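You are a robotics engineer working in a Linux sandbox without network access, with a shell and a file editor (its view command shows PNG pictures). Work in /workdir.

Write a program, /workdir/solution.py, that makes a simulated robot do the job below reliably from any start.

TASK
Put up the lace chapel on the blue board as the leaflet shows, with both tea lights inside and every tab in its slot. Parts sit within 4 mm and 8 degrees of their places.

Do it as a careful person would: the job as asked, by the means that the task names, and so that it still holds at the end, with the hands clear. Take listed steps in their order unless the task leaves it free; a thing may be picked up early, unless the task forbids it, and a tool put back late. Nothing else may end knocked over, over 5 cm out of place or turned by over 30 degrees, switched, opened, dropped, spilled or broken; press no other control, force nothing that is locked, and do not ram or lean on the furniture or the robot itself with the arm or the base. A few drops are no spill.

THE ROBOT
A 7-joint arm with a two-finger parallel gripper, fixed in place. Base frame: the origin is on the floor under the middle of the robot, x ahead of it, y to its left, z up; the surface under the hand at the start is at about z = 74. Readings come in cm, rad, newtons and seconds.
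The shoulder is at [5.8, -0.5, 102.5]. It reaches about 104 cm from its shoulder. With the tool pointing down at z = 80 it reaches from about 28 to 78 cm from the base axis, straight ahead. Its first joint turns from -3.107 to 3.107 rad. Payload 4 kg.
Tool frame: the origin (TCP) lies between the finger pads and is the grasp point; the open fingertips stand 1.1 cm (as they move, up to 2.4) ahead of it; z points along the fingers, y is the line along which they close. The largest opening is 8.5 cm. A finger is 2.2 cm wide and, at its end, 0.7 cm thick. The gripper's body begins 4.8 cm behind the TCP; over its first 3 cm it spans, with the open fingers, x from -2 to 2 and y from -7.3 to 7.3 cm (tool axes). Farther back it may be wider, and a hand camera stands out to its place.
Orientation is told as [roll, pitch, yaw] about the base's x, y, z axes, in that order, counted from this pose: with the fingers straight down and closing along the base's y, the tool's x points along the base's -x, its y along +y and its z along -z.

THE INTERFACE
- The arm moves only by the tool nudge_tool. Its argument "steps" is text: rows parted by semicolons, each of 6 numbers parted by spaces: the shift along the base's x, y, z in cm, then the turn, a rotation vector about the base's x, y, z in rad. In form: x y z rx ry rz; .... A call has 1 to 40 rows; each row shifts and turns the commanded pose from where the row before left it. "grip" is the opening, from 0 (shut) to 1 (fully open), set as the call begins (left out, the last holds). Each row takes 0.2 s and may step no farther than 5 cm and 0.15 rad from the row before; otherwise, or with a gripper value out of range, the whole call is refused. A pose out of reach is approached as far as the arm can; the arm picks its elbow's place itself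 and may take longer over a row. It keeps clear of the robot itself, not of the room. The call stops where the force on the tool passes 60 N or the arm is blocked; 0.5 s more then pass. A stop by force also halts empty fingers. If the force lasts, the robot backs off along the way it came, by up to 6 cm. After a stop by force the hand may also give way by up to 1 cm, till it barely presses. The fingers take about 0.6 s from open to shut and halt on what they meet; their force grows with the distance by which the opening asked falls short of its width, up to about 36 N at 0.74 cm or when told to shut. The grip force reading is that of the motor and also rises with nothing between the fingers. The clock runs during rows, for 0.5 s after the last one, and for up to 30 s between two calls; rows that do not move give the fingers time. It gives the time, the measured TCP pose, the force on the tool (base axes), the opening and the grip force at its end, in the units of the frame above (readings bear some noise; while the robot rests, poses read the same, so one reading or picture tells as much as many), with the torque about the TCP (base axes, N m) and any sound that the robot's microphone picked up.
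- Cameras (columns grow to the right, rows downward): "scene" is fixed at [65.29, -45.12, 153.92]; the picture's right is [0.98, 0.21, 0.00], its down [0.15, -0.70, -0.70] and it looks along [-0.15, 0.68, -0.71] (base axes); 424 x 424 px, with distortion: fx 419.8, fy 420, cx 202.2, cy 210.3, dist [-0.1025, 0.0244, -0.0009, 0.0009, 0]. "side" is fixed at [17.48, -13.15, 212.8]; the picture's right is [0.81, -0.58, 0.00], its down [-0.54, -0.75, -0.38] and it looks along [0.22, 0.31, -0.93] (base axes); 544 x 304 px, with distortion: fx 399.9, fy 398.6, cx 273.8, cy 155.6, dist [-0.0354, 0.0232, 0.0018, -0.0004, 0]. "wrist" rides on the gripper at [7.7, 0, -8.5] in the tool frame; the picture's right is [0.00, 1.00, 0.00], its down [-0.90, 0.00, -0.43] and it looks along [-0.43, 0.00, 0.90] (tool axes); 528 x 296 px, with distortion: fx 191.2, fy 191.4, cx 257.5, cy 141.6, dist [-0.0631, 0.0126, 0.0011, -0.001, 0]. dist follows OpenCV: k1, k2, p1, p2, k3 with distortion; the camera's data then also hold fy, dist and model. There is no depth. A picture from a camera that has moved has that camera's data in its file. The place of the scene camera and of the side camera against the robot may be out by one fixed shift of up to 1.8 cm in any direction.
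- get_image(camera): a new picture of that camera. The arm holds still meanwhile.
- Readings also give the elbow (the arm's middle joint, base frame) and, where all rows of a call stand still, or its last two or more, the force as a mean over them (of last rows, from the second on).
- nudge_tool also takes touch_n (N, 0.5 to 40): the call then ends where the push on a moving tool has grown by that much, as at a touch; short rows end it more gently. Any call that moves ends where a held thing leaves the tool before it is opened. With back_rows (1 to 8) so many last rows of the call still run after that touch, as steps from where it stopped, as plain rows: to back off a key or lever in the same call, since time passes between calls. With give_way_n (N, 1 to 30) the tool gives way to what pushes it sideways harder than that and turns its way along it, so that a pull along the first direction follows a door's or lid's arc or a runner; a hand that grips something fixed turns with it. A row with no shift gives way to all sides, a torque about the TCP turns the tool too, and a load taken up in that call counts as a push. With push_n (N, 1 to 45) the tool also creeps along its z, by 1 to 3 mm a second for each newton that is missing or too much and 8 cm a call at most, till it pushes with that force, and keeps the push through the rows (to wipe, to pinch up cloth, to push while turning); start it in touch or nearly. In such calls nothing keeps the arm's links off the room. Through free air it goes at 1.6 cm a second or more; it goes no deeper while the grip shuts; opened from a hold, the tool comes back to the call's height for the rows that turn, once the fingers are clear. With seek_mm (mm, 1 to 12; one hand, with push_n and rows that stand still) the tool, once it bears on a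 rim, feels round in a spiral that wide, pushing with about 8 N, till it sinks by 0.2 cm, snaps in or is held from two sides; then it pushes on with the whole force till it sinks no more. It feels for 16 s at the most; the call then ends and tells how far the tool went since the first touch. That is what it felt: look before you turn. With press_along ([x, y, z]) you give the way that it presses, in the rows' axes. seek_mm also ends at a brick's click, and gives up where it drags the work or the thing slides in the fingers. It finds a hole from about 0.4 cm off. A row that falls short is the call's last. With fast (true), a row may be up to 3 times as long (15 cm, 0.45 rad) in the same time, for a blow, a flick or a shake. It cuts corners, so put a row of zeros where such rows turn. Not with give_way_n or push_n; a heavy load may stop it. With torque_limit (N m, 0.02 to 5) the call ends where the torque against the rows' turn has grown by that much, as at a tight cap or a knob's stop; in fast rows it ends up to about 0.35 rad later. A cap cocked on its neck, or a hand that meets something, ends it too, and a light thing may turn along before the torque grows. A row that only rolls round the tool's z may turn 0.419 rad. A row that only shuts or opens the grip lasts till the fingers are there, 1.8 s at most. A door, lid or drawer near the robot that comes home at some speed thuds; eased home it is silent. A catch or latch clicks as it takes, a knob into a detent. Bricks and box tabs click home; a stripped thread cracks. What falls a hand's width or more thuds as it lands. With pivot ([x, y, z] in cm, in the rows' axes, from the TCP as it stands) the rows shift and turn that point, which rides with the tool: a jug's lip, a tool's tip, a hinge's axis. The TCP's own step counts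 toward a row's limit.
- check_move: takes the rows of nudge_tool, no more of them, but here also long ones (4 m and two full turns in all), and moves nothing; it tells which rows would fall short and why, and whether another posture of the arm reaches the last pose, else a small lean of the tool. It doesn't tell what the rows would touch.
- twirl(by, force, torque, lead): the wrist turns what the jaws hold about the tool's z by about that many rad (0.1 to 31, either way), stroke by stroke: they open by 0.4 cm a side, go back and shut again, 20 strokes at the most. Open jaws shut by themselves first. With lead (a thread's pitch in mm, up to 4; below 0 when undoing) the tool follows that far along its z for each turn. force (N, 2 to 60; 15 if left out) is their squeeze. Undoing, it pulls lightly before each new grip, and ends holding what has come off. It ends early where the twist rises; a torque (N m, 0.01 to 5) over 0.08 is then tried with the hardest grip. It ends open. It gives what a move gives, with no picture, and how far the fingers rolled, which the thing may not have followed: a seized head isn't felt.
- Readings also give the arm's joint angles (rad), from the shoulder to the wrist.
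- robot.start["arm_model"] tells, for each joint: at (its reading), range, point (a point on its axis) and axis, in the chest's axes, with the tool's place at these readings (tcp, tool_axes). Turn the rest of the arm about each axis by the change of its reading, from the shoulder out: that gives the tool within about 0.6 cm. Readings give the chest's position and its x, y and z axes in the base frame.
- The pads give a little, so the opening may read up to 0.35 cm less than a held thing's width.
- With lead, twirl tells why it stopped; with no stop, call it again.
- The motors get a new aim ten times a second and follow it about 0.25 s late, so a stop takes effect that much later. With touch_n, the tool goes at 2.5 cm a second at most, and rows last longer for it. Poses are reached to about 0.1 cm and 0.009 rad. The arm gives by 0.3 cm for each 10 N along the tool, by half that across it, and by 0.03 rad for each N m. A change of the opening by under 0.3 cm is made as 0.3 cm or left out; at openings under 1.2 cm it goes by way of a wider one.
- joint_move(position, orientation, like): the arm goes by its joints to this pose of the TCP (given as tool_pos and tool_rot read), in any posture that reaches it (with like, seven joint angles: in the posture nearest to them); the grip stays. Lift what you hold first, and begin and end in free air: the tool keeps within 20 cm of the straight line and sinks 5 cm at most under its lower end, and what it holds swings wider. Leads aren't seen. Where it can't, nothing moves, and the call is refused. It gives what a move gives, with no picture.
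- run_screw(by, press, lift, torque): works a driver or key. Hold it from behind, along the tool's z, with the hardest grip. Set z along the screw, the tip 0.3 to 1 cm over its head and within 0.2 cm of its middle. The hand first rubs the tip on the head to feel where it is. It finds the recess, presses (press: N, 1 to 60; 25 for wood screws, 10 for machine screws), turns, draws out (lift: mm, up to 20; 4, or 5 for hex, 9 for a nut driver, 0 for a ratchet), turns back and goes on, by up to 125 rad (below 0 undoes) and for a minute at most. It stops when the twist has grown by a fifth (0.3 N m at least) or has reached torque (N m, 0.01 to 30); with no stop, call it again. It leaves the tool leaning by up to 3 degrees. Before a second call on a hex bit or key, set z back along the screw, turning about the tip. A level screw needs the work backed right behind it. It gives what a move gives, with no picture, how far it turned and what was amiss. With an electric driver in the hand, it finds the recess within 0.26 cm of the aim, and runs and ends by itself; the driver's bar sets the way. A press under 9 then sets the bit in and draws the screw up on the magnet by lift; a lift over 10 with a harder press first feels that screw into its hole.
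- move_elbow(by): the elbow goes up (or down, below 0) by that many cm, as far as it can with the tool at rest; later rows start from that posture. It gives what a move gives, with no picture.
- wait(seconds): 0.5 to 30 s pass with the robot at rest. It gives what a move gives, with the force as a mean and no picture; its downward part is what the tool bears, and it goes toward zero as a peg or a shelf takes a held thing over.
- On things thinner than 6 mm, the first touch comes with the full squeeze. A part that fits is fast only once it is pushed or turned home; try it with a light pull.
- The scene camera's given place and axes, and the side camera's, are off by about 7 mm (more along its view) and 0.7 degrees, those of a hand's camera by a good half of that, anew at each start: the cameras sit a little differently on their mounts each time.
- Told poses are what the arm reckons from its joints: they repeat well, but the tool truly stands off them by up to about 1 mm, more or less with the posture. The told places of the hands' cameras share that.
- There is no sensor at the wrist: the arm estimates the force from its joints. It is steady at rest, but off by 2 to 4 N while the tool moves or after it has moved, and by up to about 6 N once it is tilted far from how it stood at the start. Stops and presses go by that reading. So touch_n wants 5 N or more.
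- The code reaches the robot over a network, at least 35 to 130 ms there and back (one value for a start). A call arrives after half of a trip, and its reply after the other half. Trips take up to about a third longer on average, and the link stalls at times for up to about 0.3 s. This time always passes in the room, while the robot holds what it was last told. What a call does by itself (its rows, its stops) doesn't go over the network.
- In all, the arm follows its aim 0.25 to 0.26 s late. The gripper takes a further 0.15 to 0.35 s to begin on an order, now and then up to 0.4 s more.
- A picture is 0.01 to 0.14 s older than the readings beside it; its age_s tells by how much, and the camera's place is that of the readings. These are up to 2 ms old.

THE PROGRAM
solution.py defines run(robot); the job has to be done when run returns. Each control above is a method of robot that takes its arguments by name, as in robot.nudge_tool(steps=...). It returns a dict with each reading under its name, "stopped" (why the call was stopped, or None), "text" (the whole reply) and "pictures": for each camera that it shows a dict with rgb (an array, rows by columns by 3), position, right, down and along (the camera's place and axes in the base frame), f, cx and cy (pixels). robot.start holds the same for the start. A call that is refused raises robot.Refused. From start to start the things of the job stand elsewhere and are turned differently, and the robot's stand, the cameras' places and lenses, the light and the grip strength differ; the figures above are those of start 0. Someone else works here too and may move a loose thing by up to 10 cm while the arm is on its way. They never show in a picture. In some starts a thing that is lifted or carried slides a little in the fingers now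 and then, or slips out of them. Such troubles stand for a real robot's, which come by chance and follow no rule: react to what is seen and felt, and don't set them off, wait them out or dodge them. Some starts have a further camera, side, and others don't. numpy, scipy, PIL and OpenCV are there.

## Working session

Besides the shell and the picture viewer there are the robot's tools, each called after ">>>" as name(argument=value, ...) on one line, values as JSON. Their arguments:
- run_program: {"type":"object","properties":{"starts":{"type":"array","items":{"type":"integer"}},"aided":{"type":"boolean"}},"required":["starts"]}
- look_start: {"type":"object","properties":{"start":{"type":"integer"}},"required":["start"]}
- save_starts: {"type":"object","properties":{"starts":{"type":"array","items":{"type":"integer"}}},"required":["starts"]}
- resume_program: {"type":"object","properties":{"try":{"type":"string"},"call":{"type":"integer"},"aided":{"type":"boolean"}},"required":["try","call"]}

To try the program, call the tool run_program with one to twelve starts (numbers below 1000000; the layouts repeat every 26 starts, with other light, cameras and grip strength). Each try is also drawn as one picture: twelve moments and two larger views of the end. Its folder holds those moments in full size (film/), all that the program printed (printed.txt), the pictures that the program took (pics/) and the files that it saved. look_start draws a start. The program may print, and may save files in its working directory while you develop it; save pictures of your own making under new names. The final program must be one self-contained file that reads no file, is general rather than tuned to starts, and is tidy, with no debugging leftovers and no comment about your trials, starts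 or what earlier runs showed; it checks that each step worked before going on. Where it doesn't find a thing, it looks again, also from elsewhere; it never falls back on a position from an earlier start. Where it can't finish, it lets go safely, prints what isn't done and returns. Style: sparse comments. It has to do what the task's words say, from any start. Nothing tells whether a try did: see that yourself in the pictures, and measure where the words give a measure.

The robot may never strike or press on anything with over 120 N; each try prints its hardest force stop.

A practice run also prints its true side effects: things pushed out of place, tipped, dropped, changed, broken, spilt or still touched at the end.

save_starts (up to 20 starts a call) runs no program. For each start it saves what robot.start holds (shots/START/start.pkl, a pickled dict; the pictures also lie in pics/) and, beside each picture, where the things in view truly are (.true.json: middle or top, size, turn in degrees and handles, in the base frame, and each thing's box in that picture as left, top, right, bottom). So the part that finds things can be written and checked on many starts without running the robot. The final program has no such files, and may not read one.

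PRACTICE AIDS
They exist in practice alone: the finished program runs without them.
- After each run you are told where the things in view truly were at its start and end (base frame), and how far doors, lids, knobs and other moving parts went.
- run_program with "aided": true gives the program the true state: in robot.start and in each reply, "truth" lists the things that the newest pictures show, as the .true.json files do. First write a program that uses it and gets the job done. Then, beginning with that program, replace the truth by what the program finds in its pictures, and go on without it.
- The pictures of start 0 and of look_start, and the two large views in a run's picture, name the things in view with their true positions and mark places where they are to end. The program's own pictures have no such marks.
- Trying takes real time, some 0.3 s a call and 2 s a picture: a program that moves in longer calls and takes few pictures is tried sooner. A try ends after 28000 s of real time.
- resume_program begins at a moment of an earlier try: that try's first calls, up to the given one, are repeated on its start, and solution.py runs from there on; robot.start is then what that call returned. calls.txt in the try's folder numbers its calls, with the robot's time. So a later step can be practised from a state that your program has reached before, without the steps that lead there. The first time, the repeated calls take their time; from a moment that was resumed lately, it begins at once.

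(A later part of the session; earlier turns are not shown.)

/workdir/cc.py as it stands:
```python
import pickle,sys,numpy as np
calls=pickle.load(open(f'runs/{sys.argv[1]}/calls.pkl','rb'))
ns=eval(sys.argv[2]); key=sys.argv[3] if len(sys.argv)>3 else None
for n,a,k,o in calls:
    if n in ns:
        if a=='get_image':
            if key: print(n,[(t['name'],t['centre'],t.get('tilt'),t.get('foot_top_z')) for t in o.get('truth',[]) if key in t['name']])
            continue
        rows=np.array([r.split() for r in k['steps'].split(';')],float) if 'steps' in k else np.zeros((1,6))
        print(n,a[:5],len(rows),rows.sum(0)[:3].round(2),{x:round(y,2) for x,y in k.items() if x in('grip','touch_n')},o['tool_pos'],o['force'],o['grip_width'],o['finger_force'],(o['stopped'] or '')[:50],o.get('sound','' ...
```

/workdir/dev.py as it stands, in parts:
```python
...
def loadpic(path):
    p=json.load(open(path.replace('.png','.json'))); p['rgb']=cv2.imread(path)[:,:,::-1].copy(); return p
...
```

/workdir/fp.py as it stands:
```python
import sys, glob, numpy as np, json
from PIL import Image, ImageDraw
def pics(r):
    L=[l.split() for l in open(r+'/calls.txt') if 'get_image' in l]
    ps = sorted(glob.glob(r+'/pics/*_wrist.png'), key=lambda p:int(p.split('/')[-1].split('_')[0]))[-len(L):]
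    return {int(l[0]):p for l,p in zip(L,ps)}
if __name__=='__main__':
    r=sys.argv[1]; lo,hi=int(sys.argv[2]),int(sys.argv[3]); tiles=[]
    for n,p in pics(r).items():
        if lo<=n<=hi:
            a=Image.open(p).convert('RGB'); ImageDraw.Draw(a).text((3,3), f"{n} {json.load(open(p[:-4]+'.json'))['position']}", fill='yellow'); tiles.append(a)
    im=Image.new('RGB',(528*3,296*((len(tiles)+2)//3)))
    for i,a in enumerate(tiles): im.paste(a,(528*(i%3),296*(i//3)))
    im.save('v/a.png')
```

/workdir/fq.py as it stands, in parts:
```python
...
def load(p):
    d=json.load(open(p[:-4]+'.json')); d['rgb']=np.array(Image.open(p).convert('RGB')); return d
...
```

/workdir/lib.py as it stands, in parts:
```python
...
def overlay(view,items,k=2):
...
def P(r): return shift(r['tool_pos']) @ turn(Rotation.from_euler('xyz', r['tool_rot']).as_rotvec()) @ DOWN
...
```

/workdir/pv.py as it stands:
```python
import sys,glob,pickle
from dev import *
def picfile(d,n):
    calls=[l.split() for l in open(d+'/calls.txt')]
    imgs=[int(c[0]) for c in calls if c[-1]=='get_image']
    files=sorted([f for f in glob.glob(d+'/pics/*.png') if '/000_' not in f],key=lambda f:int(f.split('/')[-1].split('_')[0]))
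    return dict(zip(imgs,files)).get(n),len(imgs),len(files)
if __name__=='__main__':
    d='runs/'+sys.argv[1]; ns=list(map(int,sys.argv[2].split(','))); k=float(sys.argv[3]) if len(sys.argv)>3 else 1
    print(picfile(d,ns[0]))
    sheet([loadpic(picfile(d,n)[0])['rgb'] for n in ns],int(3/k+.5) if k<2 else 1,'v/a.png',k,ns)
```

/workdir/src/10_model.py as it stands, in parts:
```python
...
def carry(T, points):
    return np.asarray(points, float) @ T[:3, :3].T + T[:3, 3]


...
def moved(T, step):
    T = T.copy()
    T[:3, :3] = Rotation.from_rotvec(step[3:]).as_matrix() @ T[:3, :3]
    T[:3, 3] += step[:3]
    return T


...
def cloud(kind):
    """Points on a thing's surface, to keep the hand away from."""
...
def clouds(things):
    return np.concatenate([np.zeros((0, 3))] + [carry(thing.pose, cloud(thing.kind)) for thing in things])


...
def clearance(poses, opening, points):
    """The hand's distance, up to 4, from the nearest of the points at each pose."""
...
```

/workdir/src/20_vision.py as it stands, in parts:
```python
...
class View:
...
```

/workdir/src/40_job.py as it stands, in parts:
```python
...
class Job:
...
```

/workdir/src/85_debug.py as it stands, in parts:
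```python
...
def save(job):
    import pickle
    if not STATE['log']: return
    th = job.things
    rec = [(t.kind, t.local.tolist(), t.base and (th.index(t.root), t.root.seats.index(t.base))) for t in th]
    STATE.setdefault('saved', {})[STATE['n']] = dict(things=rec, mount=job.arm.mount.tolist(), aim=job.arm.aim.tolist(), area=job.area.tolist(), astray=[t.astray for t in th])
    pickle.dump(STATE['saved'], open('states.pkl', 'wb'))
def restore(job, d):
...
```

```bash
cd /workdir && sed -n 140,382p src/10_model.py; python3 cc.py 047_start546 'range(821,832)'
```

```text
    return np.c_[radius * np.cos(a), radius * np.sin(a), np.full(count, z)]


def outline(kind):
    half = PANELS[kind]
    return np.array([(x, 0, z) for x, z in half] + [(-x, 0, z) for x, z in half[::-1]], float)


def on_leaflet(points):
    """From the plane of the sheet, about its middle, to the frame of its stand; it leans back toward +y."""
    return carry(shift([0, 7.2, 15.5]) @ turn(np.radians(61) * X), points)


@lru_cache(None)
def pieces(kind):
    """The convex pieces of a thing."""
    if kind in PANELS:
        return [np.r_[rectangle(x0, THICK / 2, z0), rectangle(x1, THICK / 2, z1)]
                for (x0, z0), (x1, z1) in zip(PANELS[kind], PANELS[kind][1:]) if z1 > z0]
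    if kind in PLATES:
        return [np.r_[rectangle(*PLATES[kind], 0), rectangle(*PLATES[kind], DECK)]]
    if kind == 'leaflet':
        return [hull(kind)]
    if kind == 'tea light':
        return [np.r_[circle(1.8, 0), circle(1.8, 1.8)]]
    if kind == 'spire':
        return [np.r_[rectangle(3.68, 3.68, 0.15), rectangle(0.4, 0.4, 6.8)]]
    slopes = [np.array([(6.4, 0, 4.9), (6.4, y, 0.15), (-6.4, y, 0.15), (-6.4, 0, 4.9)]) for y in (-4.79, 4.79)]
    return slopes + [np.array([(5, 0, 4.9), (5, 0, 6.55), (-5, 0, 6.55), (-5, 0, 4.9)])]


@lru_cache(None)
def cloud(kind):
    """Points on a thing's surface, to keep the hand away from."""
    if kind in PANELS:
        rim = dotted(outline(kind), 0.4)[0]
        return np.concatenate([rim, rim[::2] * [0.66, 1, 1], rim[::2] * [0.33, 1, 1], rim[::2] * [0, 1, 1]])
    if kind in PLATES:
        x, y = PLATES[kind]
        loops = [rectangle(x - d, y - d, DECK) for d in np.arange(0, y, 1.5)] + [rectangle(x, y, 0.6)]
        return np.concatenate([dotted(loop, 1)[0] for loop in loops])
    if kind == 'leaflet':
        loops = [rectangle(20.5, 12.5 * s, 28.5 * (1 - s)) + (14.4 - 3.3 * s) * Y for s in np.linspace(0.01, 1, 20)]
        return np.concatenate([dotted(loop, 1.5)[0] for loop in loops])
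    if kind == 'tea light':
        return np.r_[circle(1.8, 0), circle(1.8, 1.8), [3 * Z]]
    if kind == 'roof':
        loops = [rectangle(6.4, 4.9 - z, z) for z in np.arange(0.1, 4.9, 0.6)] + [pieces(kind)[2]]
    else:
        loops = [rectangle(3.7 - z / 2.1, 3.7 - z / 2.1, z) for z in np.arange(8) * 0.9]
        loops += [circle(radius, z, 4) for radius, z in ((0.8, 7.1), (0.8, 7.9), (0.8, 8.7), (0.1, 9.9))]
    return np.concatenate([dotted(loop, 0.6)[0] for loop in loops])


@lru_cache(None)
def middle(kind):
    """About where a part balances."""
    if kind not in PANELS:
        return cloud(kind).mean(0)
    moments = cv2.moments(outline(kind)[:, ::2].astype(np.float32))
    return moments['m01'] / moments['m00'] * Z


@lru_cache(None)
def hull(kind):
    points = np.concatenate([cloud(kind) + side * THICK / 2 * Y for side in (1, -1)])
    return points[ConvexHull(points).vertices]


class Thing:
    """A part, a plate or a seat; its pose is told against a base, on which it rides, or else against the room."""

    def __init__(self, kind, local, base=None):
        self.kind, self.local, self.base = kind, local, base
        self.astray = False  # touched, and not yet known to stand properly
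        self.seats = [Thing(k, flat(x, y, quarters * PI / 2, SEAT_HEIGHT.get(k, DECK - TAB)), self)
                      for k, x, y, quarters in SEATS.get(kind, [])]

    @property
    def pose(self):
        return self.base.pose @ self.local if self.base else self.local

    @property
    def bodies(self):
        return [carry(self.pose, piece) for piece in pieces(self.kind)]

    @property
    def root(self):
        return self.base.root if self.base else self


def outside(body, points):
    """How far points lie outside a convex body; below 0 within it."""
    planes = ConvexHull(body, qhull_options='QJ').equations
    return (points @ planes[:, :-1].T + planes[:, -1]).max(-1)


def clouds(things):
    return np.concatenate([np.zeros((0, 3))] + [carry(thing.pose, cloud(thing.kind)) for thing in things])


# ---------------------------------------------------------------- the hand and the arm

SHOULDER = np.array([6.0, 0.0, 102.48])
UPPER_ARM, FOREARM, WRIST = 42.08, 31.43, 30.95
DOWN = turn(PI * Y)
CAMERA = np.array([7.63, -0.1, -8.42])
LENS = shift(CAMERA) @ turn(-0.445 * Y) @ turn(PI / 2 * Z)


def tip_length(opening):
    return np.sqrt(5.75 ** 2 - (opening / 2 - 0.56) ** 2) - 3.33


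def solid(*levels):
    """Corners of a convex body, from (z, least x, most x, least y, most y) at each of its levels."""
    return np.array([(x, y, z) for z, x0, x1, y0, y1 in levels for x in (x0, x1) for y in (y0, y1)], float)


def finger_solids(opening):
    h, tip = opening / 2, tip_length(opening)
    swing = np.arccos((h - 0.56) / 5.75) - 0.991
    y, z = 3.06 + 3.17 * np.cos(swing), 3.17 * np.sin(swing) - 8.37
    return [solid((tip, -1.1, 1.1, h, h + 0.7), (tip - 1, -1.1, 1.1, h, h + 0.7)),
            solid((tip - 0.6, -1.1, 1.1, h, h + 1.25), (tip - 4.2, -1.1, 1.1, h, h + 1.45)),
            solid((tip - 4, -1.35, 1.35, h, h + 1.5), (tip - 6.2, -1.95, 1.95, 0.7 * h, 0.7 * h + 1.8),
                  (-8.7, -1.95, 1.95, 0, 2)),
            solid((tip - 4.4, -0.7, 0.7, h, h + 2.8), (z + 0.3, -0.7, 0.7, 0, y + 0.75),
                  (z - 0.8, -0.7, 0.7, 0, y + 0.75))]


def hand_solids(opening):
    """The hand's convex pieces in the tool's frame, with the finger on the +y side only."""
    return finger_solids(opening) + [
        np.r_[circle(3.9, -10.7), circle(4.3, -36)],
        solid((-4.9, -1.5, 1.5, -2.2, 2.2), (-8.8, -2.6, 2.6, -4.4, 4.4), (-10.7, -3, 3, -3.9, 3.9)),
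        solid((-8.4, -6.5, 0, -2.8, 2.8), (-12.5, -6.5, 0, -2.8, 2.8)),
        solid((-8.5, 7, 10, -2.2, 2.2), (-13, 3, 10.4, -2.2, 2.2)),
        solid((-14.4, 0, 8.5, -5, 5), (-17.7, 0, 8.5, -5, 5))]


@lru_cache(None)
def hand_field(opening):
    """Distance to the hand on a grid in the tool's frame, for y >= 0."""
    origin, cell = np.array([-10, 0, -36]), 0.2
    free = np.ones((126, 60, 216), bool)
    for body in hand_solids(opening):
        low = np.maximum(0, (body.min(0) - origin) // cell).astype(int)
        high = ((body.max(0) - origin) // cell + 2).astype(int)
        index = np.mgrid[tuple(map(slice, low, high))].reshape(3, -1).T
        within = piecemeal(lambda points: outside(body, points), origin + cell * index, 5000) < cell / 2
        free[tuple(index[within].T)] = False
    field = ndimage.distance_transform_edt(free, cell) - ndimage.distance_transform_edt(~free, cell)
    return np.minimum(field, 4).astype(np.float16), origin, cell


def clearance(poses, opening, points):
    """The hand's distance, up to 4, from the nearest of the points at each pose."""
    field, origin, cell = hand_field(opening)
    poses = np.reshape(poses, (-1, 4, 4)).astype(np.float32)

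    def nearest(poses):
        local = (points.astype(np.float32) - poses[:, None, :3, 3]) @ poses[:, :3, :3]
        local[..., 1] = abs(local[..., 1])
        index = np.rint((local - origin) / cell).astype(np.int32)
        inside = ((index >= 0) & (index < field.shape)).all(-1)
        distances = np.full(inside.shape, 4, np.float32)
        distances[inside] = field[tuple(index[inside].T)]
        return distances.min(1, initial=4)

    return piecemeal(nearest, poses, 50)


def headroom(poses, opening, plates):
    """How far the hand stays off the table and the plates at each pose; only the fingertips may graze them."""
    points = np.concatenate(hand_solids(opening))
    points = np.r_[points, finger_solids(opening)[0] * [0, 1, 1], finger_solids(opening)[0] - 2 * Z]
    points = np.r_[points, points * [1, -1, 1]]
    margins = np.clip(0.15 * (tip_length(opening) - points[:, 2]), 0, 1.2) - 0.15

    def least(poses):
        places = points @ np.swapaxes(poses[:, :3, :3], 1, 2) + poses[:, None, :3, 3]
        room = places[..., 2] - TABLE
        for plate in plates:
            x, y = PLATES[plate.kind]
            room = np.minimum(room, (abs(carry(inv(plate.pose), places)) - [x + 0.3, y + 0.3, DECK]).max(-1))
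        return (room - margins).min(1, initial=4)

    return piecemeal(least, poses, 200)


def joints(T):
    """Joint angles with the elbow up, and the distance from shoulder to wrist, for one pose or many."""
    wrist = T[..., :3, 3] - WRIST * T[..., :3, 2] - SHOULDER
    span = np.clip(norm(wrist, axis=-1), 12, UPPER_ARM + FOREARM - 0.01)
    base = np.arctan2(wrist[..., 1], wrist[..., 0])
    elbow = PI - np.arccos((UPPER_ARM ** 2 + FOREARM ** 2 - span ** 2) / (2 * UPPER_ARM * FOREARM))
    lift = (np.arctan2(norm(wrist[..., :2], axis=-1), wrist[..., 2])
            - np.arccos((UPPER_ARM ** 2 + span ** 2 - FOREARM ** 2) / (2 * UPPER_ARM * span)))
    R = Rotation.from_euler('ZY', np.stack([base, lift + elbow], -1)).inv().as_matrix() @ T[..., :3, :3]
    bend = np.where(abs(np.arctan2(R[..., 1, 2], R[..., 0, 2])) < 1.9, 1, -1)
    hand = (np.arctan2(-bend * R[..., 1, 2], bend * R[..., 0, 2]), bend * np.arccos(np.clip(R[..., 2, 2], -1, 1)),
            np.arctan2(bend * R[..., 2, 1], bend * R[..., 2, 0]))
    return np.array([base, lift, elbow, *hand]), norm(wrist, axis=-1)


def tool_at(q):
    return (shift(SHOULDER) @ turn(q[0] * Z) @ turn(q[1] * Y) @ shift(UPPER_ARM * Z) @ turn(q[2] * Y)
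            @ shift(FOREARM * Z) @ turn(-q[3] * Z) @ turn(q[4] * Y) @ turn((PI - q[5]) * Z) @ shift(WRIST * Z))


def strain(T):
    """Above 0 where a pose lies at the edge of what the arm can take."""
    q, span = joints(T)
    wound = np.minimum(span - 66, 10 * (abs(q[5]) - 2.85))
    return np.max([span - 72.3, 25.5 - span, 20 * (abs(q[4]) - 1.95), wound], 0)


def awkwardness(T):
    """A mild cost for a wrist that is far turned, straight or bent backward."""
    q = joints(T)[0]
    return 0.15 * q[5] ** 2 + np.clip(10 * (0.3 - q[4]), 0, 2)


def column(T, top):
    """Poses from T straight up to a height, leaning back in the fingers' plane where they would be out of reach."""
    inward = unit((SHOULDER - T[:3, 3] + WRIST * T[:3, 2]) * [1, 1, 0])
    back = unit(np.cross(T[:3, 1], Z))
    back = back * np.sign(back @ inward) if abs(back @ inward) > 0.45 else inward
    path = [T]
    for z in np.linspace(T[2, 3], top, max(0, int(np.ceil((top - T[2, 3]) / 2))) + 1)[1:]:
        rise = (z - path[-1][2, 3]) * Z
        options = np.array([moved(path[-1], np.r_[rise, lean * np.cross(Z, back)]) for lean in np.arange(20) * 0.008])
        path.append(options[np.maximum(strain(options), 0).argmin()])
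    return path


def swing(A, B, wrist):
    """Poses between two others, evenly spaced in the joints; `wrist` holds the last three joints' readings at A."""
    start, end = joints(A)[0], joints(B)[0]
    start[3:] = wrist + min(wrap(start[3:] - wrist), wrap(start[3:] * [1, -1, 1] + [PI, 0, PI] - wrist), key=norm)
    count = int(max(away(A, B) / 3, abs(end - start).max() / 0.11)) + 2
    return [tool_at(q) for q in np.linspace(start, end, count)[1:-1]]
821 nudge 7 [ 6.000e-02  1.000e-02 -1.051e+01] {} [49.81, 9.49, 87.51] [-1.1, -0.2, 1.2] 0.24 23.2  
823 nudge 1 [-0.04  0.   -0.  ] {} [49.81, 9.5, 87.56] [-1.0, -0.1, 1.0] 0.24 23.6  
824 nudge 12 [-0.02  0.01 -3.56] {'touch_n': 5} [49.76, 9.56, 83.91] [-1.7, 1.6, 2.9] 0.24 23.2  
825 nudge 1 [-0.05 -0.02 -0.2 ] {} [49.75, 9.56, 83.76] [-1.2, 2.3, 2.4] 0.24 23.1  
826 nudge 1 [-0.03 -0.02 -0.2 ] {} [49.64, 9.49, 83.52] [-0.3, 2.5, -0.7] 0.24 23.2  
827 nudge 1 [ 0.06  0.04 -0.2 ] {} [49.8, 9.57, 83.46] [-0.8, 0.7, 2.2] 0.24 23.6  
828 nudge 1 [-0.09 -0.02 -0.2 ] {} [49.76, 9.56, 83.46] [0.4, 1.8, 6.9] 0.24 23.6  
829 nudge 4 [0.  0.  1.9] {} [49.66, 9.53, 85.1] [-0.6, 2.4, 2.1] 0.24 23.3  
831 nudge 1 [ 0.47 -0.36  0.03] {} [50.07, 9.13, 85.02] [-3.5, 3.9, 0.1] 0.24 23.2  
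```

```bash
cd /workdir && cat > k546.py <<'E'
from lib import *
from PIL import Image
import fp
run='047_start546'
S=pickle.load(open(f'runs/{run}/states.pkl','rb'))
class J: pass
class A: pass
job=Job.__new__(Job); job.arm=A(); restore(job,S[810])
P_=fp.pics('runs/'+run)
calls=pickle.load(open(f'runs/{run}/calls.pkl','rb'))
ims=[]
for n in (689,736,748,820,822,830):
    v=View(loadpic(P_[n]),0.25,job.arm.mount)
    ims.append(overlay(v,[(t.kind,t.pose) for t in job.things if t.kind in('roof','board')],k=1.5))
Image.fromarray(np.vstack([np.hstack(ims[i:i+2]) for i in (0,2,4)])).save('v/a.png')
roof=[t for t in job.things if t.kind=='roof'][0]
for n,a,k,o in calls:
    if 820<n<856 and 'tool_pos' in o: print(n,clearance(P(o),0.25,carry(roof.pose,cloud('roof'))).round(2),end=' ')
E
rm -f v/a.png; python3 k546.py
```

```text
821 [2.38] 823 [2.38] 824 [1.8] 825 [1.75] 826 [1.7] 827 [1.7] 828 [1.7] 829 [1.8] 831 [1.81] 832 [1.81] 833 [1.8] 834 [1.8] 835 [1.8] 836 [1.8] 837 [1.8] 838 [1.8] 839 [1.8] 840 [1.8] 841 [1.8] 842 [1.8] 843 [1.8] 844 [1.75] 845 [1.7] 846 [1.66] 847 [1.58] 848 [1.51] 849 [1.47] 850 [1.43] 851 [1.36] 852 [1.36] 853 [1.36] 854 [1.36] 855 [2.62] 
```

View /workdir/v/a.png

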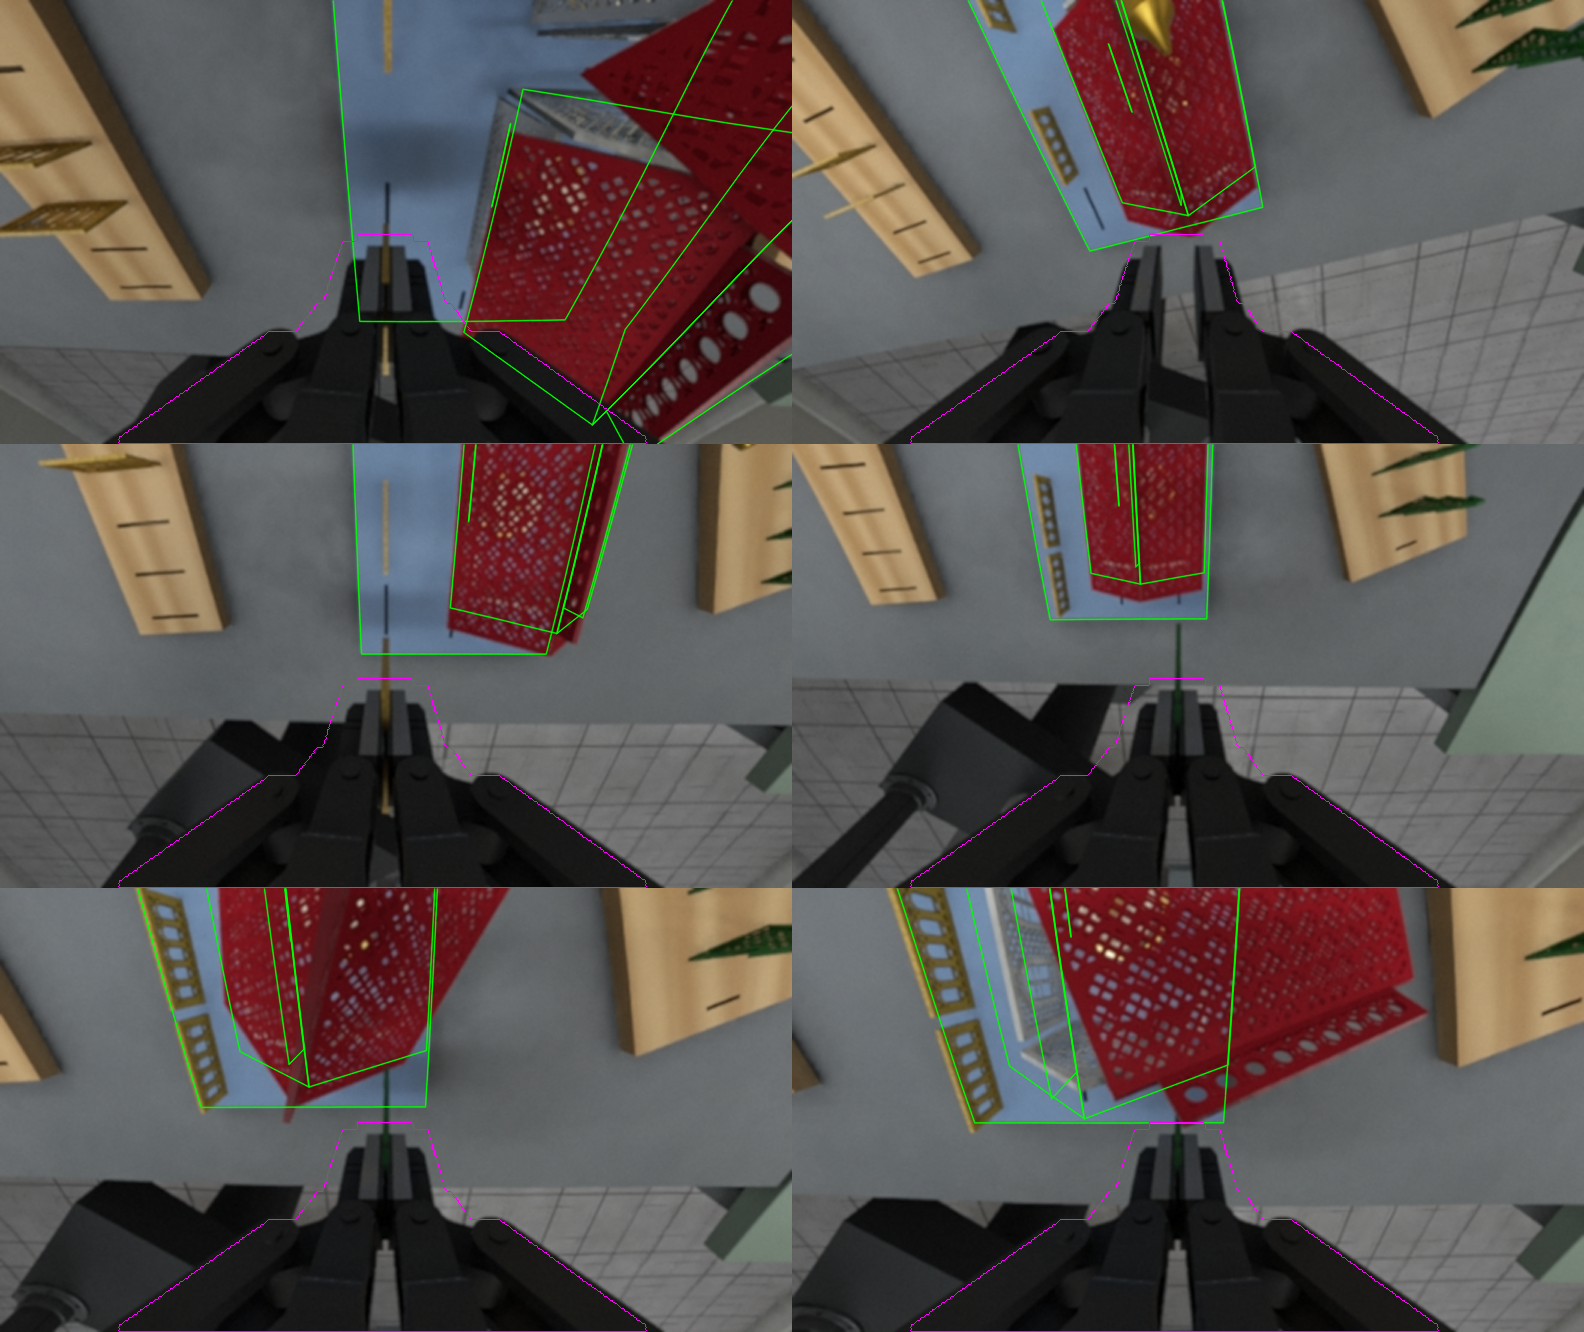

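```bash
cd /workdir && cat > k546.py <<'E'
from lib import *
from PIL import Image
import fp
run=sys.argv[1]
S=pickle.load(open(f'runs/{run}/states.pkl','rb'))
class A: pass
P_=fp.pics('runs/'+run)
ims=[]
for n in eval(sys.argv[2]):
    job=Job.__new__(Job); job.arm=A(); restore(job,S[min(k for k in S if k>=n)])
    v=View(loadpic(P_[n]),0.25,job.arm.mount)
    im=overlay(v,[(t.kind,t.pose) for t in job.things if t.kind in('roof','board','spire')],k=1); cv2.putText(im,str(n),(3,14),0,.5,(255,255,0)); ims.append(im)
Image.fromarray(np.vstack([np.hstack(ims[i:i+3]) for i in range(0,len(ims),3)])).save('v/a.png')
E
rm -f v/a.png; python3 k546.py 047_start546 '(565,570,591,596,633,636,674,676,687)'; python3 cc.py 047_start546 'list(range(572,583))+list(range(598,626))'
```

```text
573 nudge 10 [ 0.65 16.67  5.  ] {} [54.88, 33.62, 98.03] [-1.2, 2.4, 1.9] 1.28 0.1  
574 nudge 3 [0. 0. 0.] {'grip': 0.29} [54.83, 33.63, 98.02] [-1.6, 3.1, 1.3] 2.49 0.1  
575 nudge 8 [-1.000e-02 -1.000e-02 -1.344e+01] {} [54.81, 33.63, 84.6] [-2.6, 2.7, 2.5] 2.49 0.1  
576 nudge 1 [ 0.   -0.01 -0.01] {} [54.77, 33.6, 84.57] [-2.5, 2.4, 1.9] 2.49 0.0  
577 nudge 2 [ 0.38 -2.02 -4.56] {'touch_n': 8} [55.21, 31.52, 79.99] [-1.5, 2.3, 2.6] 2.49 0.1  
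578 nudge 3 [0. 0. 0.] {'grip': 0.0} [55.22, 31.61, 80.02] [-0.9, 4.1, 1.8] 0.68 28.5  
579 nudge 3 [-0.73  0.73  1.41] {} [54.48, 32.32, 81.42] [-0.7, 3.6, -5.7] 0.64 27.6  
580 nudge 3 [0. 0. 0.] {'grip': 0.29} [54.45, 32.32, 81.39] [0.2, 4.0, 1.4] 2.49 0.0  
581 nudge 1 [0. 0. 0.] {} [54.45, 32.32, 81.39] [0.5, 4.1, 1.4] 2.49 0.0  
582 nudge 13 [-4.3  -5.75 13.71] {} [50.08, 26.61, 95.12] [-1.5, 2.7, 1.0] 2.49 0.1  
599 nudge 7 [-2.66 11.49 -0.72] {} [51.62, 28.5, 92.05] [-1.7, -0.1, 2.1] 2.49 0.0  
600 move_ 1 [0. 0. 0.] {} [51.63, 28.52, 92.06] [-1.0, 1.2, 1.4] 2.49 0.0  
601 nudge 3 [0. 0. 0.] {'grip': 0.15} [51.63, 28.52, 92.06] [-0.9, 1.2, 1.3] 1.28 0.1  
602 nudge 5 [ 0.01  0.   -7.35] {} [51.66, 28.56, 84.62] [-1.3, -0.3, 2.5] 1.28 0.1  
603 nudge 1 [-0.   -0.01  0.02] {} [51.67, 28.54, 84.7] [-0.4, 0.0, 2.3] 1.28 0.1  
604 nudge 2 [ 1.44  1.49 -4.55] {'touch_n': 8} [53.09, 30.01, 80.1] [-0.5, 0.9, 1.0] 1.28 0.1  
605 nudge 3 [0. 0. 0.] {'grip': 0.0} [53.07, 29.99, 80.21] [-0.5, 2.2, 0.8] 0.24 23.1  
606 nudge 5 [0.  0.  2.5] {} [53.07, 29.98, 82.71] [-0.3, -0.4, 0.6] 0.24 23.6  
608 nudge 15 [-0.5  -0.51  9.35] {} [52.61, 29.51, 92.03] [-1.2, 0.5, 3.0] 0.24 23.2  
610 nudge 5 [ 0.04  0.01 -7.81] {} [52.61, 29.47, 84.2] [-1.5, 1.5, 3.1] 0.24 23.1  
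612 nudge 1 [-0.01  0.   -0.  ] {} [52.62, 29.48, 84.22] [-1.6, 1.7, 3.2] 0.24 22.7  
613 nudge 12 [-0.    0.01 -3.56] {'touch_n': 5} [52.63, 29.54, 80.57] [-0.4, 0.0, 3.9] 0.24 23.0  
614 nudge 1 [-0.01 -0.03 -0.2 ] {} [52.64, 29.54, 80.45] [-1.0, 0.4, 3.9] 0.24 23.1  
615 nudge 1 [-0.01 -0.03 -0.2 ] {} [52.62, 29.41, 80.2] [0.8, 0.8, 1.2] 0.24 23.2  
616 nudge 1 [ 0.01  0.09 -0.2 ] {} [52.65, 29.53, 79.99] [0.7, 1.5, 1.7] 0.24 23.5  
617 nudge 1 [-0.02 -0.03 -0.2 ] {} [52.63, 29.52, 79.78] [1.5, -0.1, 1.6] 0.24 22.9  
618 nudge 1 [ 0.   -0.01 -0.2 ] {} [52.62, 29.53, 79.6] [-0.1, -0.1, 1.7] 0.24 23.2  
619 nudge 1 [ 0.01 -0.02 -0.2 ] {} [52.64, 29.53, 79.39] [0.5, -1.2, 1.7] 0.24 23.1  
620 nudge 1 [-0.01 -0.01 -0.2 ] {} [52.62, 29.52, 79.16] [-1.3, -0.1, 2.5] 0.24 23.4  
621 nudge 1 [ 0.01 -0.01 -0.2 ] {} [52.61, 29.48, 79.07] [-0.1, -0.7, 6.1] 0.24 23.7  
622 nudge 1 [ 0.    0.02 -0.2 ] {} [52.6, 29.48, 79.05] [-1.5, 0.3, 8.9] 0.24 23.0  
623 nudge 1 [0.   0.   0.22] {} [52.62, 29.5, 79.09] [-0.9, 0.7, 4.3] 0.24 23.3  
624 nudge 3 [0. 0. 0.] {'grip': 0.15} [52.59, 29.48, 79.05] [-2.4, 0.3, 1.2] 1.28 0.0  
625 nudge 5 [-2.12 -2.2   4.96] {} [50.51, 27.3, 84.05] [-1.5, 0.0, 0.1] 1.28 0.1  
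```

View /workdir/v/a.png

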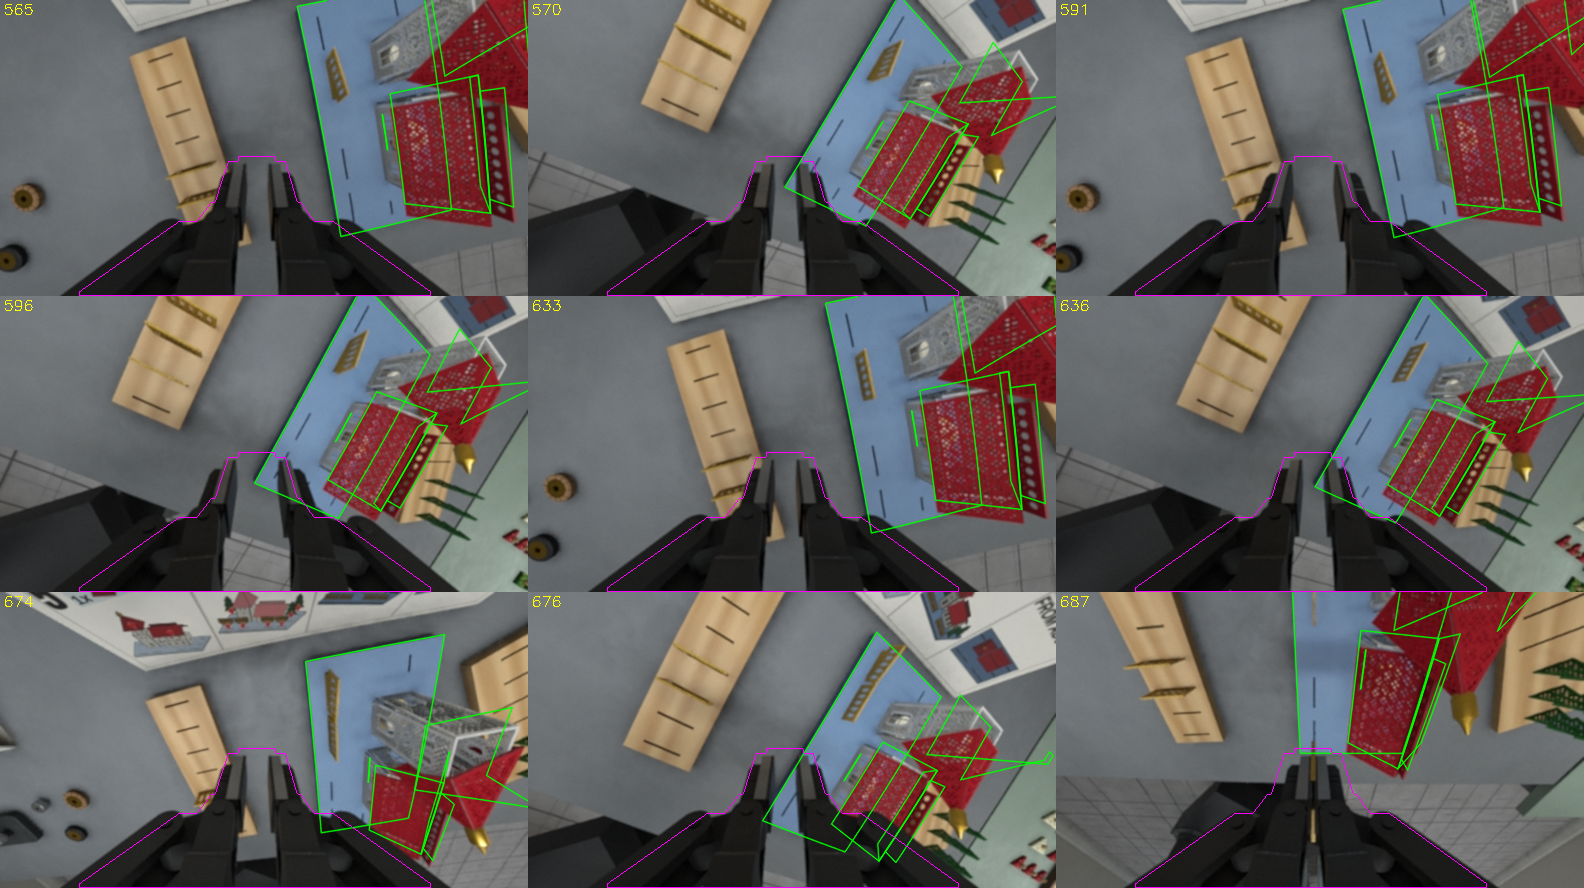

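```bash
cd /workdir && cat > kcl.py <<'E'
from lib import *
class A: pass
for run in sys.argv[1:]:
    S=pickle.load(open(f'runs/{run}/states.pkl','rb'))
    calls=pickle.load(open(f'runs/{run}/calls.pkl','rb'))
    prev=None; cache={}
    print(run)
    for n,a,k,o in calls:
        if 'tool_pos' not in o: continue
        ks=[q for q in S if q<n]
        if ks and prev is not None and 'steps' in k:
            q=max(ks)
            if q not in cache:
                job=Job.__new__(Job); job.arm=A(); restore(job,S[q]); cache[q]=[t for t in job.things if t.kind in('spire',) and t.root is job.board]
            if cache[q]:
                rows=np.array([r.split() for r in k['steps'].split(';')],float); T=prev; path=[T]
                for r in rows:
                    for _ in range(4): T=moved(T,r/4); path.append(T)
                c=clearance(np.array(path),round(o['grip_width']*2)/2,clouds(cache[q]))
                if c.min()<1.3: print(' ',n,'min %.2f at %d/%d'%(c.min(),c.argmin(),len(c)),o['tool_pos'],o['tool_rot'],o['joint angles'][2],o['force'])
        prev=P(o)
E
python3 kcl.py 047_start546 047_start539 | awk 'NR<70'; python3 cc.py 047_start546 'range(544,558)'; rm -f v/a.png; python3 k546.py 047_start546 '(546,548,557)'
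```

```text
047_start546
  549 min 1.15 at 4/5 [53.87, 29.43, 83.4] [-0.002, -0.19, 0.768] 0.297 [-2.1, 1.6, 3.7]
  550 min 0.20 at 15/17 [53.88, 29.39, 81.35] [-0.002, -0.19, 0.768] 0.281 [-0.8, 2.3, 1.1]
  551 min -0.57 at 15/17 [53.91, 29.42, 80.29] [-0.002, -0.19, 0.768] 0.274 [-1.6, 1.2, 2.8]
  552 min -0.63 at 0/13 [53.91, 29.42, 80.3] [-0.002, -0.19, 0.768] 0.274 [-1.6, 1.2, 3.3]
  553 min -0.63 at 0/5 [53.9, 29.42, 80.3] [-0.002, -0.19, 0.768] 0.274 [-1.9, 1.0, 3.2]
  554 min -0.63 at 0/13 [53.91, 29.42, 80.3] [-0.002, -0.19, 0.768] 0.274 [-1.9, 0.9, 3.0]
  555 min -0.63 at 0/29 [53.8, 29.36, 86.27] [-0.002, -0.192, 0.768] 0.328 [-1.7, 1.4, 1.6]
  604 min 0.80 at 7/9 [53.09, 30.01, 80.1] [0.003, 0.431, -2.342] -0.227 [-0.5, 0.9, 1.0]
  605 min 0.80 at 0/13 [53.07, 29.99, 80.21] [0.003, 0.431, -2.342] -0.229 [-0.5, 2.2, 0.8]
  606 min 0.49 at 7/21 [53.07, 29.98, 82.71] [0.002, 0.431, -2.342] -0.251 [-0.3, -0.4, 0.6]
  608 min 1.13 at 0/61 [52.61, 29.51, 92.03] [-0.005, 0.656, -2.346] -0.483 [-1.2, 0.5, 3.0]
  656 min 1.08 at 4/5 [58.76, 35.9, 82.77] [0.0, 0.124, -2.344] 0.058 [-0.4, 1.0, 0.4]
  657 min 0.28 at 16/17 [58.7, 35.85, 80.73] [0.0, 0.122, -2.344] 0.075 [-1.0, 1.7, 4.3]
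  658 min -0.20 at 2/17 [58.74, 35.89, 79.66] [0.0, 0.124, -2.344] 0.073 [0.5, 1.4, 1.4]
  659 min -0.20 at 0/13 [58.74, 35.89, 79.69] [0.0, 0.124, -2.344] 0.073 [0.4, 1.6, 1.3]
  660 min -0.20 at 0/5 [58.74, 35.89, 79.69] [0.0, 0.124, -2.344] 0.073 [0.2, 1.4, 1.4]
  661 min -0.20 at 0/13 [58.74, 35.89, 79.69] [0.0, 0.124, -2.344] 0.073 [0.3, 1.5, 1.5]
  662 min -0.20 at 0/29 [58.76, 35.87, 85.75] [0.0, 0.124, -2.344] 0.075 [-1.5, 1.0, 1.6]
  682 min 1.28 at 8/9 [59.53, 36.66, 79.84] [0.002, 0.087, -2.342] 0.11 [-0.3, 1.3, 0.5]
  797 min 1.00 at 45/49 [58.94, 35.92, 80.18] [-0.004, 0.005, -2.342] 0.159 [0.6, 1.7, 2.6]
  798 min 0.80 at 0/5 [58.93, 35.94, 80.0] [-0.004, 0.005, -2.342] 0.159 [-0.6, 1.7, 1.8]
  799 min 0.82 at 2/5 [58.95, 35.93, 79.78] [-0.004, 0.005, -2.342] 0.159 [-2.0, 1.1, 1.0]
  800 min 0.80 at 1/5 [58.95, 35.93, 79.7] [-0.003, 0.007, -2.342] 0.159 [-0.7, 0.3, 1.0]
  801 min 0.80 at 0/5 [58.96, 35.95, 79.46] [-0.003, 0.005, -2.342] 0.157 [-0.5, 2.0, 2.1]
  802 min 0.80 at 4/5 [58.96, 35.99, 79.25] [-0.003, 0.007, -2.342] 0.157 [-0.6, 1.8, 2.2]
  803 min 0.80 at 3/5 [58.9, 35.9, 78.99] [-0.003, 0.007, -2.342] 0.155 [-0.7, 3.9, 1.8]
  804 min 0.80 at 0/5 [58.97, 35.94, 78.83] [-0.005, 0.007, -2.342] 0.155 [-3.0, 4.7, 0.9]
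  805 min 0.80 at 0/5 [58.98, 35.91, 78.64] [-0.003, 0.005, -2.342] 0.155 [-1.1, 2.4, 2.6]
  806 min 0.80 at 0/5 [58.98, 35.91, 78.63] [-0.003, 0.005, -2.342] 0.155 [-1.6, 1.5, 4.9]
  807 min 0.80 at 0/5 [58.98, 35.92, 78.63] [-0.002, 0.003, -2.342] 0.155 [-2.4, 1.0, 7.8]
  808 min 0.80 at 0/5 [58.98, 35.92, 78.63] [-0.003, 0.005, -2.342] 0.155 [-0.7, 1.9, 2.6]
  809 min 0.80 at 0/13 [58.98, 35.92, 78.63] [-0.003, 0.005, -2.342] 0.155 [-0.8, 1.8, 1.4]
  810 min 0.80 at 0/29 [58.86, 35.98, 84.56] [-0.003, 0.005, -2.342] 0.155 [0.3, 2.7, 1.0]
  869 min 0.40 at 36/49 [68.4, 30.32, 85.35] [0.002, -0.002, -2.34] 0.243 [0.9, 1.5, 2.3]
  870 min 0.40 at 0/5 [68.37, 30.21, 85.21] [0.002, 0.0, -2.34] 0.243 [0.3, 2.5, 1.1]
  871 min 0.40 at 0/5 [68.37, 30.23, 85.01] [0.002, -0.002, -2.34] 0.243 [-1.0, 1.5, 2.5]
  872 min 0.40 at 0/5 [68.41, 30.3, 84.81] [0.002, -0.002, -2.34] 0.243 [-2.2, 2.5, 2.6]
  873 min 0.40 at 0/5 [68.35, 30.21, 84.63] [0.0, -0.002, -2.34] 0.241 [-0.6, 2.3, 1.6]
  874 min 0.40 at 0/5 [68.36, 30.24, 84.39] [0.002, 0.0, -2.34] 0.241 [-2.0, 2.2, 1.2]
  875 min 0.40 at 0/5 [68.37, 30.23, 84.3] [0.002, 0.0, -2.34] 0.241 [-0.2, 0.2, 1.5]
  876 min 0.40 at 0/5 [68.37, 30.26, 84.05] [0.002, -0.002, -2.34] 0.241 [-0.5, 1.3, 1.1]
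  877 min 0.40 at 0/5 [68.35, 30.25, 83.85] [0.002, 0.0, -2.34] 0.239 [-0.7, 2.2, 2.9]
  878 min 0.40 at 0/5 [68.38, 30.25, 83.69] [0.002, -0.002, -2.34] 0.239 [-0.5, 0.1, 3.7]
  879 min 0.40 at 0/5 [68.38, 30.25, 83.69] [0.002, -0.002, -2.34] 0.239 [-1.5, -0.2, 7.0]
  880 min 0.40 at 0/5 [68.38, 30.24, 83.69] [0.002, 0.0, -2.34] 0.239 [-0.4, 0.4, 2.4]
  881 min 0.40 at 0/13 [68.38, 30.25, 83.69] [0.002, 0.0, -2.349] 0.241 [-0.2, 1.1, 2.1]
  882 min 0.40 at 0/29 [68.34, 30.21, 89.76] [0.002, 0.0, -2.349] 0.237 [-0.8, 2.6, 1.9]
047_start539
  595 min 1.28 at 16/29 [53.24, 26.32, 85.69] [-0.002, -0.534, 2.738] 0.119 [-1.3, -1.6, -0.7]
  618 min 0.60 at 7/9 [52.46, 26.72, 79.26] [0.0, -0.379, 2.738] -0.197 [-0.4, -1.8, 0.7]
  619 min 0.60 at 0/13 [52.48, 26.72, 79.29] [-0.002, -0.379, 2.738] -0.199 [-0.1, -1.3, 0.8]
  620 min 0.20 at 11/21 [52.49, 26.72, 81.72] [-0.002, -0.379, 2.738] -0.199 [0.6, -0.8, -1.7]
  622 min 0.57 at 0/49 [68.23, 20.07, 91.99] [0.004, -0.136, 2.737] -0.093 [-0.7, -3.0, -0.7]
  669 min 1.15 at 4/5 [45.32, 29.73, 82.81] [0.0, -0.082, 2.733] 0.37 [-0.2, -2.5, -0.2]
  670 min 0.20 at 13/17 [45.23, 29.73, 80.78] [0.0, -0.082, 2.733] 0.356 [-1.6, -2.6, -2.0]
  671 min 0.20 at 1/17 [45.31, 29.76, 80.06] [-0.002, -0.086, 2.733] 0.349 [-2.2, -3.3, 4.4]
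  672 min 0.20 at 0/13 [45.32, 29.74, 80.06] [-0.002, -0.086, 2.733] 0.349 [-1.0, -2.1, -1.4]
  673 min 0.20 at 0/5 [45.31, 29.74, 80.06] [-0.002, -0.086, 2.733] 0.349 [-0.9, -2.0, -1.2]
  674 min 0.20 at 0/13 [45.31, 29.74, 80.06] [-0.002, -0.086, 2.733] 0.349 [-0.7, -2.1, -1.3]
  675 min 0.20 at 0/29 [45.25, 29.71, 86.18] [0.0, -0.081, 2.738] 0.38 [0.6, -3.2, -0.9]
  696 min 1.20 at 0/13 [44.12, 30.22, 79.91] [-0.003, -0.121, 2.74] 0.281 [2.4, -2.0, -0.9]
  697 min 1.20 at 0/21 [44.19, 30.22, 82.41] [-0.003, -0.121, 2.742] 0.293 [1.0, -3.2, -1.6]
  746 min 0.75 at 39/49 [53.06, 26.44, 80.55] [-0.002, -0.389, 2.74] 0.3 [1.6, -0.3, -0.2]
  747 min 0.85 at 2/5 [53.04, 26.45, 80.34] [-0.002, -0.391, 2.74] 0.3 [1.5, 0.0, 0.2]
  748 min 0.82 at 2/5 [53.15, 26.32, 80.12] [-0.002, -0.391, 2.74] 0.298 [0.5, -1.3, -0.7]
  749 min 1.02 at 0/5 [53.07, 26.45, 79.97] [-0.002, -0.389, 2.74] 0.298 [0.8, -2.2, 0.5]
  750 min 1.00 at 3/5 [53.15, 26.44, 79.89] [-0.002, -0.391, 2.74] 0.297 [0.9, -2.1, 2.4]
  751 min 1.00 at 2/5 [53.11, 26.42, 79.59] [-0.002, -0.388, 2.74] 0.297 [2.5, -1.9, -0.3]
544 nudge 20 [17.72 -4.42  1.12] {} [53.89, 29.37, 91.97] [-1.9, 1.9, 1.6] 0.24 23.3  
545 move_ 1 [0. 0. 0.] {} [53.96, 29.42, 92.06] [-2.9, 1.5, 0.4] 0.24 23.6  
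547 nudge 5 [-0.05 -0.01 -7.63] {} [53.86, 29.39, 84.36] [-0.1, 1.2, 0.9] 0.24 22.6  
549 nudge 1 [-0.01 -0.02 -0.99] {} [53.87, 29.43, 83.4] [-2.1, 1.6, 3.7] 0.24 23.1  
550 nudge 4 [ 0.   -0.01 -1.99] {} [53.88, 29.39, 81.35] [-0.8, 2.3, 1.1] 0.24 22.4  
551 nudge 4 [ 0.   -0.   -1.08] {} [53.91, 29.42, 80.29] [-1.6, 1.2, 2.8] 0.24 23.2  
552 nudge 3 [0. 0. 0.] {'grip': 0.15} [53.91, 29.42, 80.3] [-1.6, 1.2, 3.3] 1.28 0.1  
553 nudge 1 [0. 0. 0.] {} [53.9, 29.42, 80.3] [-1.9, 1.0, 3.2] 1.28 0.2  
554 nudge 3 [0. 0. 0.] {'grip': 0.15} [53.91, 29.42, 80.3] [-1.9, 0.9, 3.0] 1.28 0.0  
555 nudge 7 [0. 0. 6.] {} [53.8, 29.36, 86.27] [-1.7, 1.4, 1.6] 1.28 0.0  
556 nudge 32 [-3.84 -2.94  9.09] {} [50.09, 26.45, 95.38] [-0.6, 2.1, 2.3] 1.28 0.2  
```

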